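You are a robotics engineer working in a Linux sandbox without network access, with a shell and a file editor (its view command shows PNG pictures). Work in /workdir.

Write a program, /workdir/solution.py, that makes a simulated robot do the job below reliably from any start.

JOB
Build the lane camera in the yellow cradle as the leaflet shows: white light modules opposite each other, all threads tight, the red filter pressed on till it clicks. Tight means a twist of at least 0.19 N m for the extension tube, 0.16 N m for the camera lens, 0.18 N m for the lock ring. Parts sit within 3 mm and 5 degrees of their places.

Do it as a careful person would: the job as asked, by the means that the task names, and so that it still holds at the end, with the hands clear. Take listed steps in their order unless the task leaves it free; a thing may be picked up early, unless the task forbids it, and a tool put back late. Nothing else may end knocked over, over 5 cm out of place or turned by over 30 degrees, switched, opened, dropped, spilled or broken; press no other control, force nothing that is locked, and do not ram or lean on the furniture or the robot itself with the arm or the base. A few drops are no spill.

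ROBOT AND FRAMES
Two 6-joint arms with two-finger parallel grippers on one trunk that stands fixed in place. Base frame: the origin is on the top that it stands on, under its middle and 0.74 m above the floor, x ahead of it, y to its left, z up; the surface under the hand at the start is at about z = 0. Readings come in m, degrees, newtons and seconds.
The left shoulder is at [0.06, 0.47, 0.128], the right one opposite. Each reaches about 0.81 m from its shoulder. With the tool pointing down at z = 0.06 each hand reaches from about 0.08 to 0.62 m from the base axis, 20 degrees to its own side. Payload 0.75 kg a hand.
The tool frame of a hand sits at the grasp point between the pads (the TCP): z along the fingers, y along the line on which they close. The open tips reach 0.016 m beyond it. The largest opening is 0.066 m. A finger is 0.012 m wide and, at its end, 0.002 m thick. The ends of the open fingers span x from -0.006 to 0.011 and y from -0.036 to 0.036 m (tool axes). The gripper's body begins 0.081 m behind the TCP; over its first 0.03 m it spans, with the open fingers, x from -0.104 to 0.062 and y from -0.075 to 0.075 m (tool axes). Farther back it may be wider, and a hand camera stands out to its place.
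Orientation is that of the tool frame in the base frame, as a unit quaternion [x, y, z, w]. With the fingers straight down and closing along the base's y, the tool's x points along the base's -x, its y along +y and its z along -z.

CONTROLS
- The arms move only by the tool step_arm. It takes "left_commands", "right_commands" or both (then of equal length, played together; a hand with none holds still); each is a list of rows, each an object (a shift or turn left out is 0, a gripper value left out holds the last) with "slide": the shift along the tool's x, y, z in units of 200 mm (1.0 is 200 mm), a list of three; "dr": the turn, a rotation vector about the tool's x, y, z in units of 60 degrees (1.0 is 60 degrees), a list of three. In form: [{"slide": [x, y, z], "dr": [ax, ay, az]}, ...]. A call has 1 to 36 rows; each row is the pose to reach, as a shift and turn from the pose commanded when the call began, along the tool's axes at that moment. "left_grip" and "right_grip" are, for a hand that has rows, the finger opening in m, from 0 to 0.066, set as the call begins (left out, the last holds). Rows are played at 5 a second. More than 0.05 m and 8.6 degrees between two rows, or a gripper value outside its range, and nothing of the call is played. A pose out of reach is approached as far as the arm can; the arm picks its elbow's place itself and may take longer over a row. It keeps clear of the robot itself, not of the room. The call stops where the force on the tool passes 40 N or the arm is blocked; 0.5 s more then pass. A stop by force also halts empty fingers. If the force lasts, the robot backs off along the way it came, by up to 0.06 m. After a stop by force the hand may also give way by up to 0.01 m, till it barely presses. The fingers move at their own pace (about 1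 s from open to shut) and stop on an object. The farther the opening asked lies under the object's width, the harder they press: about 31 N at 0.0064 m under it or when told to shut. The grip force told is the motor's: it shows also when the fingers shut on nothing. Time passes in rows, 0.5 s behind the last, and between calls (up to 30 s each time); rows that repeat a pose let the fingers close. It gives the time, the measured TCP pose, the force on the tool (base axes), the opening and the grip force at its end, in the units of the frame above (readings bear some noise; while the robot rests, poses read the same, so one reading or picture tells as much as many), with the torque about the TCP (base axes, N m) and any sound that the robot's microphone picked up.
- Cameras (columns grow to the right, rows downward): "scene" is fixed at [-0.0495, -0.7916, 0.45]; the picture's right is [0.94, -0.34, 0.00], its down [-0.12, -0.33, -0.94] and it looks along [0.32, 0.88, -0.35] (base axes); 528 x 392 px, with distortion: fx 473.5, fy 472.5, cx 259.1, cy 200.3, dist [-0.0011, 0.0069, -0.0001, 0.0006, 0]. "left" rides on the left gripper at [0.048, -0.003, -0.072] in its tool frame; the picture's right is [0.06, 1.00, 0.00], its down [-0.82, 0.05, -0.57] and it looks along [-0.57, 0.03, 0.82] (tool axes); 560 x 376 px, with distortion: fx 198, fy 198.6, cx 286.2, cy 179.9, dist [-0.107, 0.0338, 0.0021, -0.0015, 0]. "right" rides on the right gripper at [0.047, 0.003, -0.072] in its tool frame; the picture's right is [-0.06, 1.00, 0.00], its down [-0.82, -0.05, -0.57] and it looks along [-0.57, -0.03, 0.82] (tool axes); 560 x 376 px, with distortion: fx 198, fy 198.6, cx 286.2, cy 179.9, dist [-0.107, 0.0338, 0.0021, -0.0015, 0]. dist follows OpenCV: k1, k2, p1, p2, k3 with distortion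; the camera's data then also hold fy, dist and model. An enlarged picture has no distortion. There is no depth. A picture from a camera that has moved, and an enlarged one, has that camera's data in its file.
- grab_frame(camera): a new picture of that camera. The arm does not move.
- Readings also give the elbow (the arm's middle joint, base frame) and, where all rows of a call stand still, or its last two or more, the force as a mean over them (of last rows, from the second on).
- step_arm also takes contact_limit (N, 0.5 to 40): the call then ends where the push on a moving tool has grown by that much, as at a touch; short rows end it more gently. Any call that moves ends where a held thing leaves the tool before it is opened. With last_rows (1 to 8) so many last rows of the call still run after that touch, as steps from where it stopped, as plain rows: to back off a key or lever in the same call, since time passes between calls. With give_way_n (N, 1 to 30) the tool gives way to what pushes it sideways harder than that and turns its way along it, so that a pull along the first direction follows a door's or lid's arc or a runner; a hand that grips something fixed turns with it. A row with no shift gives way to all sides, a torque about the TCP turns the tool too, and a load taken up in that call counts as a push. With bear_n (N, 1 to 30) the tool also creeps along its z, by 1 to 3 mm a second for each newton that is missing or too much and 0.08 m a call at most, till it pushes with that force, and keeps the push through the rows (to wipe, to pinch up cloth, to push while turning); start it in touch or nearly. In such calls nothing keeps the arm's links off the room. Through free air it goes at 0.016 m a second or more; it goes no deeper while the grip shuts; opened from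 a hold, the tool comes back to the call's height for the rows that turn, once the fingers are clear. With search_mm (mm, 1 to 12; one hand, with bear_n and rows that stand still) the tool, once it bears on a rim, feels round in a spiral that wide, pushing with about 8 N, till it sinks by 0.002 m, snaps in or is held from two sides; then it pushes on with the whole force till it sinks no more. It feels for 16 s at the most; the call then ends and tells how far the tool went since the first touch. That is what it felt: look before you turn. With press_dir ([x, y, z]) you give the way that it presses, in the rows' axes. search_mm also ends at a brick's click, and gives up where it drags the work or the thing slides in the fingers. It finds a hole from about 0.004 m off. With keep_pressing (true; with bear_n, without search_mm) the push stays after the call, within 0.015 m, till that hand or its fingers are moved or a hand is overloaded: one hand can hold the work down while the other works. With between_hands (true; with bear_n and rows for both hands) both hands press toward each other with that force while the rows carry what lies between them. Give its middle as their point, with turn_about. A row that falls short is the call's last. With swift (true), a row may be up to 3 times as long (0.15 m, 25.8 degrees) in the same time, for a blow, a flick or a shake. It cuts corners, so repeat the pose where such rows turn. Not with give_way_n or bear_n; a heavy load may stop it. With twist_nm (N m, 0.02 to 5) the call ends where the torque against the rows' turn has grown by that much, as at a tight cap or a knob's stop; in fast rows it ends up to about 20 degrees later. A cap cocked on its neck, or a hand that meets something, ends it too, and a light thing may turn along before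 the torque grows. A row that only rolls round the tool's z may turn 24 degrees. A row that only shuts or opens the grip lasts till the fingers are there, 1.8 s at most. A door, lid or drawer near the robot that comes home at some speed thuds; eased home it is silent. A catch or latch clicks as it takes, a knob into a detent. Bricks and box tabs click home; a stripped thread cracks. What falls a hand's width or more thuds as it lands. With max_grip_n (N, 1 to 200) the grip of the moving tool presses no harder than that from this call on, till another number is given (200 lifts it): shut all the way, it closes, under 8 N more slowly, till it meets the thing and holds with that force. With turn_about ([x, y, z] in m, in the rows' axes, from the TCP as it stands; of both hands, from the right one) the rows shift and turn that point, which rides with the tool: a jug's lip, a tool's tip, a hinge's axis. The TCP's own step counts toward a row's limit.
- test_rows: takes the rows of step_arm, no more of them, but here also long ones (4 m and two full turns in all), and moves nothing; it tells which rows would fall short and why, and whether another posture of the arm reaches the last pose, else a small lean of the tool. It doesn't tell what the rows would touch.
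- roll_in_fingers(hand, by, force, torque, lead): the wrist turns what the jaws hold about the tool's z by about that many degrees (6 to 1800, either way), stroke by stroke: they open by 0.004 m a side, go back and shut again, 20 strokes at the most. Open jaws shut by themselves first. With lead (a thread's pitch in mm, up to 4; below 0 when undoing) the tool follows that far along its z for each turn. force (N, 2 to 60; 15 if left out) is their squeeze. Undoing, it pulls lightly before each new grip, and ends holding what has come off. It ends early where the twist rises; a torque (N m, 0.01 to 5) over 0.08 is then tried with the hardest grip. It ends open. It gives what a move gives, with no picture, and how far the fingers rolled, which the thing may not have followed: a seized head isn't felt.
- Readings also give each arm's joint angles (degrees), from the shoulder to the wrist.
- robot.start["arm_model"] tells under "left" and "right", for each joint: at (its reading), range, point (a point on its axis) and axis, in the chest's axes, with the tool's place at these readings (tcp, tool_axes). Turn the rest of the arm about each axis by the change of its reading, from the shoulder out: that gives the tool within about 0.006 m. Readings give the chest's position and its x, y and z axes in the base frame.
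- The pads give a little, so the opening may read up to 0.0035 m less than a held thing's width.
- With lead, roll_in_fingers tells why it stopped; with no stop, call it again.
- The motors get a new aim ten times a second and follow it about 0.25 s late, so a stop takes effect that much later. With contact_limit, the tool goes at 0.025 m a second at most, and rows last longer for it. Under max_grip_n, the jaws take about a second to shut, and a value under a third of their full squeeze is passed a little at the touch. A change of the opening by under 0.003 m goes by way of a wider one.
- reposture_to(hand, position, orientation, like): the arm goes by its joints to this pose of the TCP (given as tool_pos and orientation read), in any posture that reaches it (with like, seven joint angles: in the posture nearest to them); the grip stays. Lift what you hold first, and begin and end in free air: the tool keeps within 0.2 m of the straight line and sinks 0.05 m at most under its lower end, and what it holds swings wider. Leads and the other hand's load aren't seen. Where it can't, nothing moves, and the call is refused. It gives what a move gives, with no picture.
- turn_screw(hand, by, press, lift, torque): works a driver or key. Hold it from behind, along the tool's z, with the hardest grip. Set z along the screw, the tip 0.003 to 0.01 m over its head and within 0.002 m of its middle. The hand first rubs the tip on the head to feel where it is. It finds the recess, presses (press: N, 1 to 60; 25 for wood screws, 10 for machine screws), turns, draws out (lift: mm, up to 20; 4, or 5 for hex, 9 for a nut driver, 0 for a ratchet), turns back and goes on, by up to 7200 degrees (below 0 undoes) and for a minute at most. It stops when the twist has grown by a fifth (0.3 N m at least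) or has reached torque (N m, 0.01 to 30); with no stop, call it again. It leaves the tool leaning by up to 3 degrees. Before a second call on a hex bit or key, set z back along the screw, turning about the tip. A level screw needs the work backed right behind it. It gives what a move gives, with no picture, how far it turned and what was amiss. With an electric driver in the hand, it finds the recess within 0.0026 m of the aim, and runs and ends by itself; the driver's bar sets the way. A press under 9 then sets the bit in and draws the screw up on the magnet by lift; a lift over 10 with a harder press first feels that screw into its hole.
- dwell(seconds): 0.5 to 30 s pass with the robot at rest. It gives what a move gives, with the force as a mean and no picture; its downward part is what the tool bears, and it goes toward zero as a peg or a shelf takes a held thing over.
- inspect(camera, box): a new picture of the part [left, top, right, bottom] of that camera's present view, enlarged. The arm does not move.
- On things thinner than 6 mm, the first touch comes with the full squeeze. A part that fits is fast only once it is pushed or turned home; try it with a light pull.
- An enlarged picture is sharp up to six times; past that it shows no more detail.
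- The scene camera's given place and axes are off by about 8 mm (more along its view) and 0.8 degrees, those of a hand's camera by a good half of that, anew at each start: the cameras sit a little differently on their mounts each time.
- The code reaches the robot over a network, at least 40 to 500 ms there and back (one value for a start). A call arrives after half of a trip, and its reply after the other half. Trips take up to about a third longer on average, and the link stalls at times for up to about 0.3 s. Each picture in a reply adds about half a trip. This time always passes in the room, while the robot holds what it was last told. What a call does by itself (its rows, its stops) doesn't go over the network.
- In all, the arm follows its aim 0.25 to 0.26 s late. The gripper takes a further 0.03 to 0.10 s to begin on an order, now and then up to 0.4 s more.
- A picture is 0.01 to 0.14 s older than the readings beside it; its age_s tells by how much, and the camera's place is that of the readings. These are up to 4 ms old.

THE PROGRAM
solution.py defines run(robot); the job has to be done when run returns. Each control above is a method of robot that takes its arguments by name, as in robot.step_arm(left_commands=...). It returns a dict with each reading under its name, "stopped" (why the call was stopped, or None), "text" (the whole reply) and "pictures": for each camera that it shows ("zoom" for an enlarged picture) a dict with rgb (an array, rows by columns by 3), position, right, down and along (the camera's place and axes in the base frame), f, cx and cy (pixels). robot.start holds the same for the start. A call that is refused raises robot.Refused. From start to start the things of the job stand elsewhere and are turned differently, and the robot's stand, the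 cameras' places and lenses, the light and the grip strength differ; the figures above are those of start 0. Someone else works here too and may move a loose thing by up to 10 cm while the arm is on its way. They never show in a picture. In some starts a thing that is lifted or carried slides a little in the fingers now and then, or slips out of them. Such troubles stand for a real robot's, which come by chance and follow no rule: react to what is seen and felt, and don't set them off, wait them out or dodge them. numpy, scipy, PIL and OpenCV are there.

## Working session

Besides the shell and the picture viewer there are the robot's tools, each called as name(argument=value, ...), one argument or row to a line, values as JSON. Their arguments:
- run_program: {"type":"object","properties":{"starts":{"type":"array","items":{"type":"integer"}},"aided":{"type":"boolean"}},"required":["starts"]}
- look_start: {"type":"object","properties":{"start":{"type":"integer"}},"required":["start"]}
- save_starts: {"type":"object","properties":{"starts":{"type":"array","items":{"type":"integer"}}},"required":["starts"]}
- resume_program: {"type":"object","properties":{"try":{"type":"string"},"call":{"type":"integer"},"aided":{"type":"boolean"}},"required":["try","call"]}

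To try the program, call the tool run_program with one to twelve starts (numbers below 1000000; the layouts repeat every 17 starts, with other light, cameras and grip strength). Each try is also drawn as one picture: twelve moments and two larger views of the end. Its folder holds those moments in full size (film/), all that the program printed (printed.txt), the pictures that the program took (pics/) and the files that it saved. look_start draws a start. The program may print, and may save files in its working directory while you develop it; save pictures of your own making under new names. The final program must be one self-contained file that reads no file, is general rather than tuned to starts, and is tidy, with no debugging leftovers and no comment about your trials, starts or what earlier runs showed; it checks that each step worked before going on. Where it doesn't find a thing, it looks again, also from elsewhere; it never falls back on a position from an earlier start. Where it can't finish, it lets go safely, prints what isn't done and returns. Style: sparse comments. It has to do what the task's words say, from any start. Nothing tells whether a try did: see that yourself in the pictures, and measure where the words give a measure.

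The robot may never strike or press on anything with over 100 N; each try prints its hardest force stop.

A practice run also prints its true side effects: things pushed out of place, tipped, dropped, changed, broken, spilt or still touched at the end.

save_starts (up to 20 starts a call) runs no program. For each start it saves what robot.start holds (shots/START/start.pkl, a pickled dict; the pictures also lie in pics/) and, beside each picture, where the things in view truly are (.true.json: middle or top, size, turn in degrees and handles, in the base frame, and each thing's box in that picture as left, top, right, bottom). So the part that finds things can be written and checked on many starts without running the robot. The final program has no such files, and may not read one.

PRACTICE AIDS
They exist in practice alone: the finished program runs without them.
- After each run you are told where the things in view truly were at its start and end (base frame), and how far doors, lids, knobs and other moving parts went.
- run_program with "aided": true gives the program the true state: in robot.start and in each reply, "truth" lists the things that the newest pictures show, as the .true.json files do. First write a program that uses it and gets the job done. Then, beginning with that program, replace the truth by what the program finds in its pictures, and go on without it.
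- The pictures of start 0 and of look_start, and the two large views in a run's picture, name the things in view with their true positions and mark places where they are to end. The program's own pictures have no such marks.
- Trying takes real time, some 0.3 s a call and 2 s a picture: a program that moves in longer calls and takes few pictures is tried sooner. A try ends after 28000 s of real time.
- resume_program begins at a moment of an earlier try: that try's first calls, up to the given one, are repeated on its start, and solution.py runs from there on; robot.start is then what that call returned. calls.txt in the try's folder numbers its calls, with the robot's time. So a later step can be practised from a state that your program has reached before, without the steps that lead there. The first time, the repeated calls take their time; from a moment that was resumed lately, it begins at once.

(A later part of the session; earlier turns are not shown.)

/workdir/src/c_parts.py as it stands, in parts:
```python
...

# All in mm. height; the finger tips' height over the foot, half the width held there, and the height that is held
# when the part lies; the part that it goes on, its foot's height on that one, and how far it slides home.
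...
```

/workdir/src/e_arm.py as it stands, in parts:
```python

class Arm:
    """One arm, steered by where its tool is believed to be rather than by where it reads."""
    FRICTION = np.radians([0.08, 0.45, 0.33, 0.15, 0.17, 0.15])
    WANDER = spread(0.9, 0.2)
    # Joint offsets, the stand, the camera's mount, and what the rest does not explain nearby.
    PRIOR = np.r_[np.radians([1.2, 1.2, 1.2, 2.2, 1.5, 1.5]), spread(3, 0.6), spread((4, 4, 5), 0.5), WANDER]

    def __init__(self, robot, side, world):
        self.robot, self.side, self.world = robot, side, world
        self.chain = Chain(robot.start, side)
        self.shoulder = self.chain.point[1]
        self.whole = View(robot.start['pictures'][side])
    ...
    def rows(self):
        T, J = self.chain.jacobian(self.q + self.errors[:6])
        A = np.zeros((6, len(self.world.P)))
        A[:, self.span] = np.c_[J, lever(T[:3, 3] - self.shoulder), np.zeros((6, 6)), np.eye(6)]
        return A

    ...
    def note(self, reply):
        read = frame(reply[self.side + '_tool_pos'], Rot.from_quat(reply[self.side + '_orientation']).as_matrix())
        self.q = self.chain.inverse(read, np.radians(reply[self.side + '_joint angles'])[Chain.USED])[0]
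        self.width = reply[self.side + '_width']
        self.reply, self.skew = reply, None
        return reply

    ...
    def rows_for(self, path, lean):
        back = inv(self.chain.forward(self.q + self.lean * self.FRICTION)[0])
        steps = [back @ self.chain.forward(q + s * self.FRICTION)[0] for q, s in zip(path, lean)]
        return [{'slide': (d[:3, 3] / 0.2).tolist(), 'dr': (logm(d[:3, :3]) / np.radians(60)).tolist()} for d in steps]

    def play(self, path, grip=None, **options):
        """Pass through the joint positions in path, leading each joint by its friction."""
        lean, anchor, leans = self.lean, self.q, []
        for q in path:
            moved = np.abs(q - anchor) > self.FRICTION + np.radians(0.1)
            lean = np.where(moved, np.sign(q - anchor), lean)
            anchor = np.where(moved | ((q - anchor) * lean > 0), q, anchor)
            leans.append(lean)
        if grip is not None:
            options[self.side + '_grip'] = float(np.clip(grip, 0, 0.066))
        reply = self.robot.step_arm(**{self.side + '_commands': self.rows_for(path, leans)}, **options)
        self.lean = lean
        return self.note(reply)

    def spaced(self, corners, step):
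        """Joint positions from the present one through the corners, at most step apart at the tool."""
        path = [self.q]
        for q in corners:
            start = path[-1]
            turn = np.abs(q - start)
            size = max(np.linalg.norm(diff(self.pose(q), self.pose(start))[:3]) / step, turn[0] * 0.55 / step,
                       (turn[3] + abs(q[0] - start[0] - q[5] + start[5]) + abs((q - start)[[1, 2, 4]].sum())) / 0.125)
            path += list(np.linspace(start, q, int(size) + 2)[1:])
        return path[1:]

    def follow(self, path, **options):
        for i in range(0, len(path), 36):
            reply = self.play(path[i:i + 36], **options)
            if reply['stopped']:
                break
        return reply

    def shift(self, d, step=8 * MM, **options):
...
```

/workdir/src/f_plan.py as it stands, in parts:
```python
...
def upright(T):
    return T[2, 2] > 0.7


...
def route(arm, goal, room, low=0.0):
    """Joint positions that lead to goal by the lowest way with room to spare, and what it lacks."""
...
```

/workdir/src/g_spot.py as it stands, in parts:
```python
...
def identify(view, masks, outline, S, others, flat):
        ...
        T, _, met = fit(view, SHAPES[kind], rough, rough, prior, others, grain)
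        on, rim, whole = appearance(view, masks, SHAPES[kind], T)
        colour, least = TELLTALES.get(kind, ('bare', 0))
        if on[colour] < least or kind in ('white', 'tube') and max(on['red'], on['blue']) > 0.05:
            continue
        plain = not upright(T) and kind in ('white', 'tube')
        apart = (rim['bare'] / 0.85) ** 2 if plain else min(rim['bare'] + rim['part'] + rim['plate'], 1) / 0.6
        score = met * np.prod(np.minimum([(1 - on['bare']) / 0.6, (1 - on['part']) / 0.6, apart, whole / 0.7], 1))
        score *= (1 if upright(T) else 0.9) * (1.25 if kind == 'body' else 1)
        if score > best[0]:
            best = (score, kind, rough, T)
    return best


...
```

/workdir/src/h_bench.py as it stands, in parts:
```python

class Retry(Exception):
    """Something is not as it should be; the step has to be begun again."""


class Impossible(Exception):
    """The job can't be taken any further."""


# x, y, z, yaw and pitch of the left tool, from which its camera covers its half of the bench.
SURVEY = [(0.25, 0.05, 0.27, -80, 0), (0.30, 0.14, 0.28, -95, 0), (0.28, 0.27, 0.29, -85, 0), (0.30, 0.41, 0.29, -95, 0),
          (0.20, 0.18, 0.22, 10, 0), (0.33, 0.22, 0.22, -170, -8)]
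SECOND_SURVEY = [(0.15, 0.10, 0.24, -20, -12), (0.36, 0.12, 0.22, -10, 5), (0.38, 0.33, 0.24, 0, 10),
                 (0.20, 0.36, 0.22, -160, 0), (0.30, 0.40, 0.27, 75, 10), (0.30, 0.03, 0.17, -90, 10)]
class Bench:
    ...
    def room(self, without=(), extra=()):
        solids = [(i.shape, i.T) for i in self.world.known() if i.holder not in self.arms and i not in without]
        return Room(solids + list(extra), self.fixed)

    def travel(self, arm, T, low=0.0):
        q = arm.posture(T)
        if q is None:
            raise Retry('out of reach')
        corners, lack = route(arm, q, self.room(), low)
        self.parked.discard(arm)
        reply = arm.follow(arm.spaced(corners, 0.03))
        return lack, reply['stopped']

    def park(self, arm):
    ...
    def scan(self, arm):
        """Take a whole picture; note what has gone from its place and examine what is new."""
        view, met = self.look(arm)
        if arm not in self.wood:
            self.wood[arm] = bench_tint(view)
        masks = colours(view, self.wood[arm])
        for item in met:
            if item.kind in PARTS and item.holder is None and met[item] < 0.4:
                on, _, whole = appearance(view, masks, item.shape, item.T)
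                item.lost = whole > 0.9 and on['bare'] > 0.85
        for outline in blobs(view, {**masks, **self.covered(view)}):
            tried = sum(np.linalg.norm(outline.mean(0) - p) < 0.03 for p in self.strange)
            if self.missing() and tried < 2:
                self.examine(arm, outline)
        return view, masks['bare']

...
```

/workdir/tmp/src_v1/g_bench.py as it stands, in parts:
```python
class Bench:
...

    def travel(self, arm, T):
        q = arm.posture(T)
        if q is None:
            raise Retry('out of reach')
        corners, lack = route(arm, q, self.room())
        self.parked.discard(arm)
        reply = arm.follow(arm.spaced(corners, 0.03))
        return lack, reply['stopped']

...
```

```bash
cd /workdir && cp -r src tmp/src_v2 && python3 - <<'E'
def sub(f,a,b,n=1):
    s=open(f).read(); assert s.count(a)>=1,(f,a); open(f,'w').write(s.replace(a,b) if n==0 else s.replace(a,b,n))

# parts table
s=open('src/c_parts.py').read()
a=s.index("# All in mm. height"); b=s.index("ORDER =")
s=s[:a]+'''# Sizes in mm: height; the finger tips' height over the foot, half the width held there, and the height that is held
# when the part lies; the part that it goes on, its foot's height on that one, how far it slides home, how much of that
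# it has to be screwed or pressed, and its play.
Part = namedtuple('Part', 'name height tips half waist base seat entry fast play')
PARTS = {
    'body': Part('camera body', 52, 28, 22, 28, 'cradle', 8, 20.2, 0, 0.5),
    'tube': Part('extension tube', 23, 9, 17, 13, 'body', 47.3, 4.9, 2.4, 0.15),
    'lens': Part('camera lens', 88, 10, 21, 26, 'tube', 17.7, 5.3, 2.4, 0.15),
    'housing': Part('ring light housing', 28, 16.5, 22.9, 20, 'lens', 31, 57, 0, 0.3),
    'white': Part('white light module', 22.5, 12.5, 10, 12, 'housing', 5, 8.7, 0, 0.3),
    'red': Part('red light module', 22.5, 12.5, 10, 12, 'housing', 5, 8.7, 0, 0.3),
    'cover': Part('window cover', 15, 6, 23.9, 9, 'lens', 59, 29, 0, 0.7),
    'ring': Part('lock ring', 13, 3.5, 22, 6.5, 'lens', 74, 14, 2.4, 0.3),
    'filter': Part('red filter', 17, 8, 16, 11, 'lens', 82.5, 5.5, 2, 0.2),
}
'''+s[b:]
open('src/c_parts.py','w').write(s)

# arm: checks after each move, pure roll
sub('src/h_bench.py','''

class Retry(Exception):
    """Something is not as it should be; the step has to be begun again."""


class Impossible(Exception):
    """The job can't be taken any further."""

''','\n')
sub('src/e_arm.py','''

class Arm:
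''','''

class Retry(Exception):
    """Something is not as it should be; the step has to be begun again."""


class Impossible(Exception):
    """The job can't be taken any further."""


class Arm:
''')
sub('src/e_arm.py','''        if grip is not None:
            options[self.side + '_grip'] = float(np.clip(grip, 0, 0.066))
        reply = self.robot.step_arm(**{self.side + '_commands': self.rows_for(path, leans)}, **options)
        self.lean = lean
        return self.note(reply)
''','''        if grip is not None:
            options[self.side + '_grip'] = float(np.clip(grip, 0, 0.066))
        rows, self.lean = self.rows_for(path, leans), lean
        return self.send(rows, **options)

    def send(self, rows, **options):
        """Play rows. Tells whether the touch or twist that was asked for ended them; any other mishap raises."""
        stopped = self.note(self.robot.step_arm(**{self.side + '_commands': rows}, **options))['stopped'] or ''
        if self.held and ('left the tool' in stopped or self.width < 0.008):
            item, self.held = self.held, None
            item.local, item.holder, item.lost = item.T, None, True
            raise Retry(f'the {PARTS[item.kind].name} has slipped out of the fingers')
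        if stopped and 'asked' not in stopped:
            raise Retry(stopped)
        return bool(stopped)

    def roll(self, angle, step, **options):
        """Turn the tool about its own z, by about step for each row."""
        n = min(int(abs(angle) / step) + 1, 36)
        return self.send([{'dr': [0, 0, float(np.degrees(angle) / 60 * k / n)]} for k in range(1, n + 1)], **options)
''')
sub('src/e_arm.py','''    def follow(self, path, **options):
        for i in range(0, len(path), 36):
            reply = self.play(path[i:i + 36], **options)
            if reply['stopped']:
                break
        return reply
''','''    def follow(self, path):
        for i in range(0, len(path), 36):
            self.play(path[i:i + 36])
''')
sub('src/h_bench.py','''        corners, lack = route(arm, q, self.room(), low)
        self.parked.discard(arm)
        reply = arm.follow(arm.spaced(corners, 0.03))
        return lack, reply['stopped']
''','''        corners, lack = route(arm, q, self.room(), 0.0 if arm.held else 0.12)
        self.parked.discard(arm)
        arm.follow(arm.spaced(corners, 0.03))
        return lack
''')
sub('src/h_bench.py','def travel(self, arm, T, low=0.0):','def travel(self, arm, T):')
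sub('src/h_bench.py',"item.lost = whole > 0.9 and on['bare'] > 0.85","item.lost = whole > 0.9 and (on['bare'] > 0.85 or not upright(item.T))")
sub('src/g_spot.py',"score *= (1 if upright(T) else 0.9) * (1.25 if kind == 'body' else 1)","score *= (1 if upright(T) else 0.9) * (1.2 if kind == 'lens' or kind == 'body' and upright(T) else 1)")
E
python3 an_id.py 'runs/01[56]*'
```

```text
015_start0/d 2 ['red'] module holder 0.84
015_start0/d 3 ['housing'] housing 0.59
015_start0/d 14 ['tube', 'filter'] optics holder 0.9
015_start0/d 16 ['ring'] filter 0.27
015_start6/d 2 [] module holder 0.87
016_start14/ 2 ['red'] module holder 0.79
016_start14/ 12 ['tube', 'ring'] optics holder 0.73
016_start14/ 13 ['lens'] lens 0.46
016_start16/ 2 [] module holder 0.78
016_start16/ 12 ['filter'] white 0.06
016_start16/ 15 ['filter'] optics holder 0.88
016_start16/ 20 ['lens'] lens 0.46
016_start16/ 27 ['lens'] lens 0.59
016_start16/ 31 ['lens'] lens 0.53
016_start16/ 59 ['lens'] lens 0.6
016_start2/d 3 ['red'] module holder 0.86
016_start2/d 7 ['red'] None 0.0
016_start2/d 8 ['white'] None 0.0
016_start2/d 9 ['red'] None 0.0
016_start2/d 10 ['red'] None 0.0
016_start2/d 16 ['ring'] ring 0.54
016_start2/d 19 ['ring'] optics holder 0.89
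016_start2/d 23 ['filter'] None 0.0
016_start3/d 3 ['white'] module holder 0.83
016_start3/d 17 ['lens', 'filter'] optics holder 0.82
016_start3/d 23 ['lens'] lens 0.32
016_start3/d 27 ['lens'] lens 0.2
016_start3/d 62 ['lens'] lens 0.57
016_start3/d 74 ['lens'] lens 0.33
016_start4/d 2 [] module holder 0.86
016_start4/d 5 ['lens'] tube 0.05
016_start4/d 8 ['red'] None 0.0
016_start4/d 9 ['white'] None 0.0
016_start4/d 10 ['white'] None 0.0
016_start4/d 19 ['ring'] optics holder 0.88
016_start6/d 2 [] module holder 0.87
330 0.8565510951545462
```

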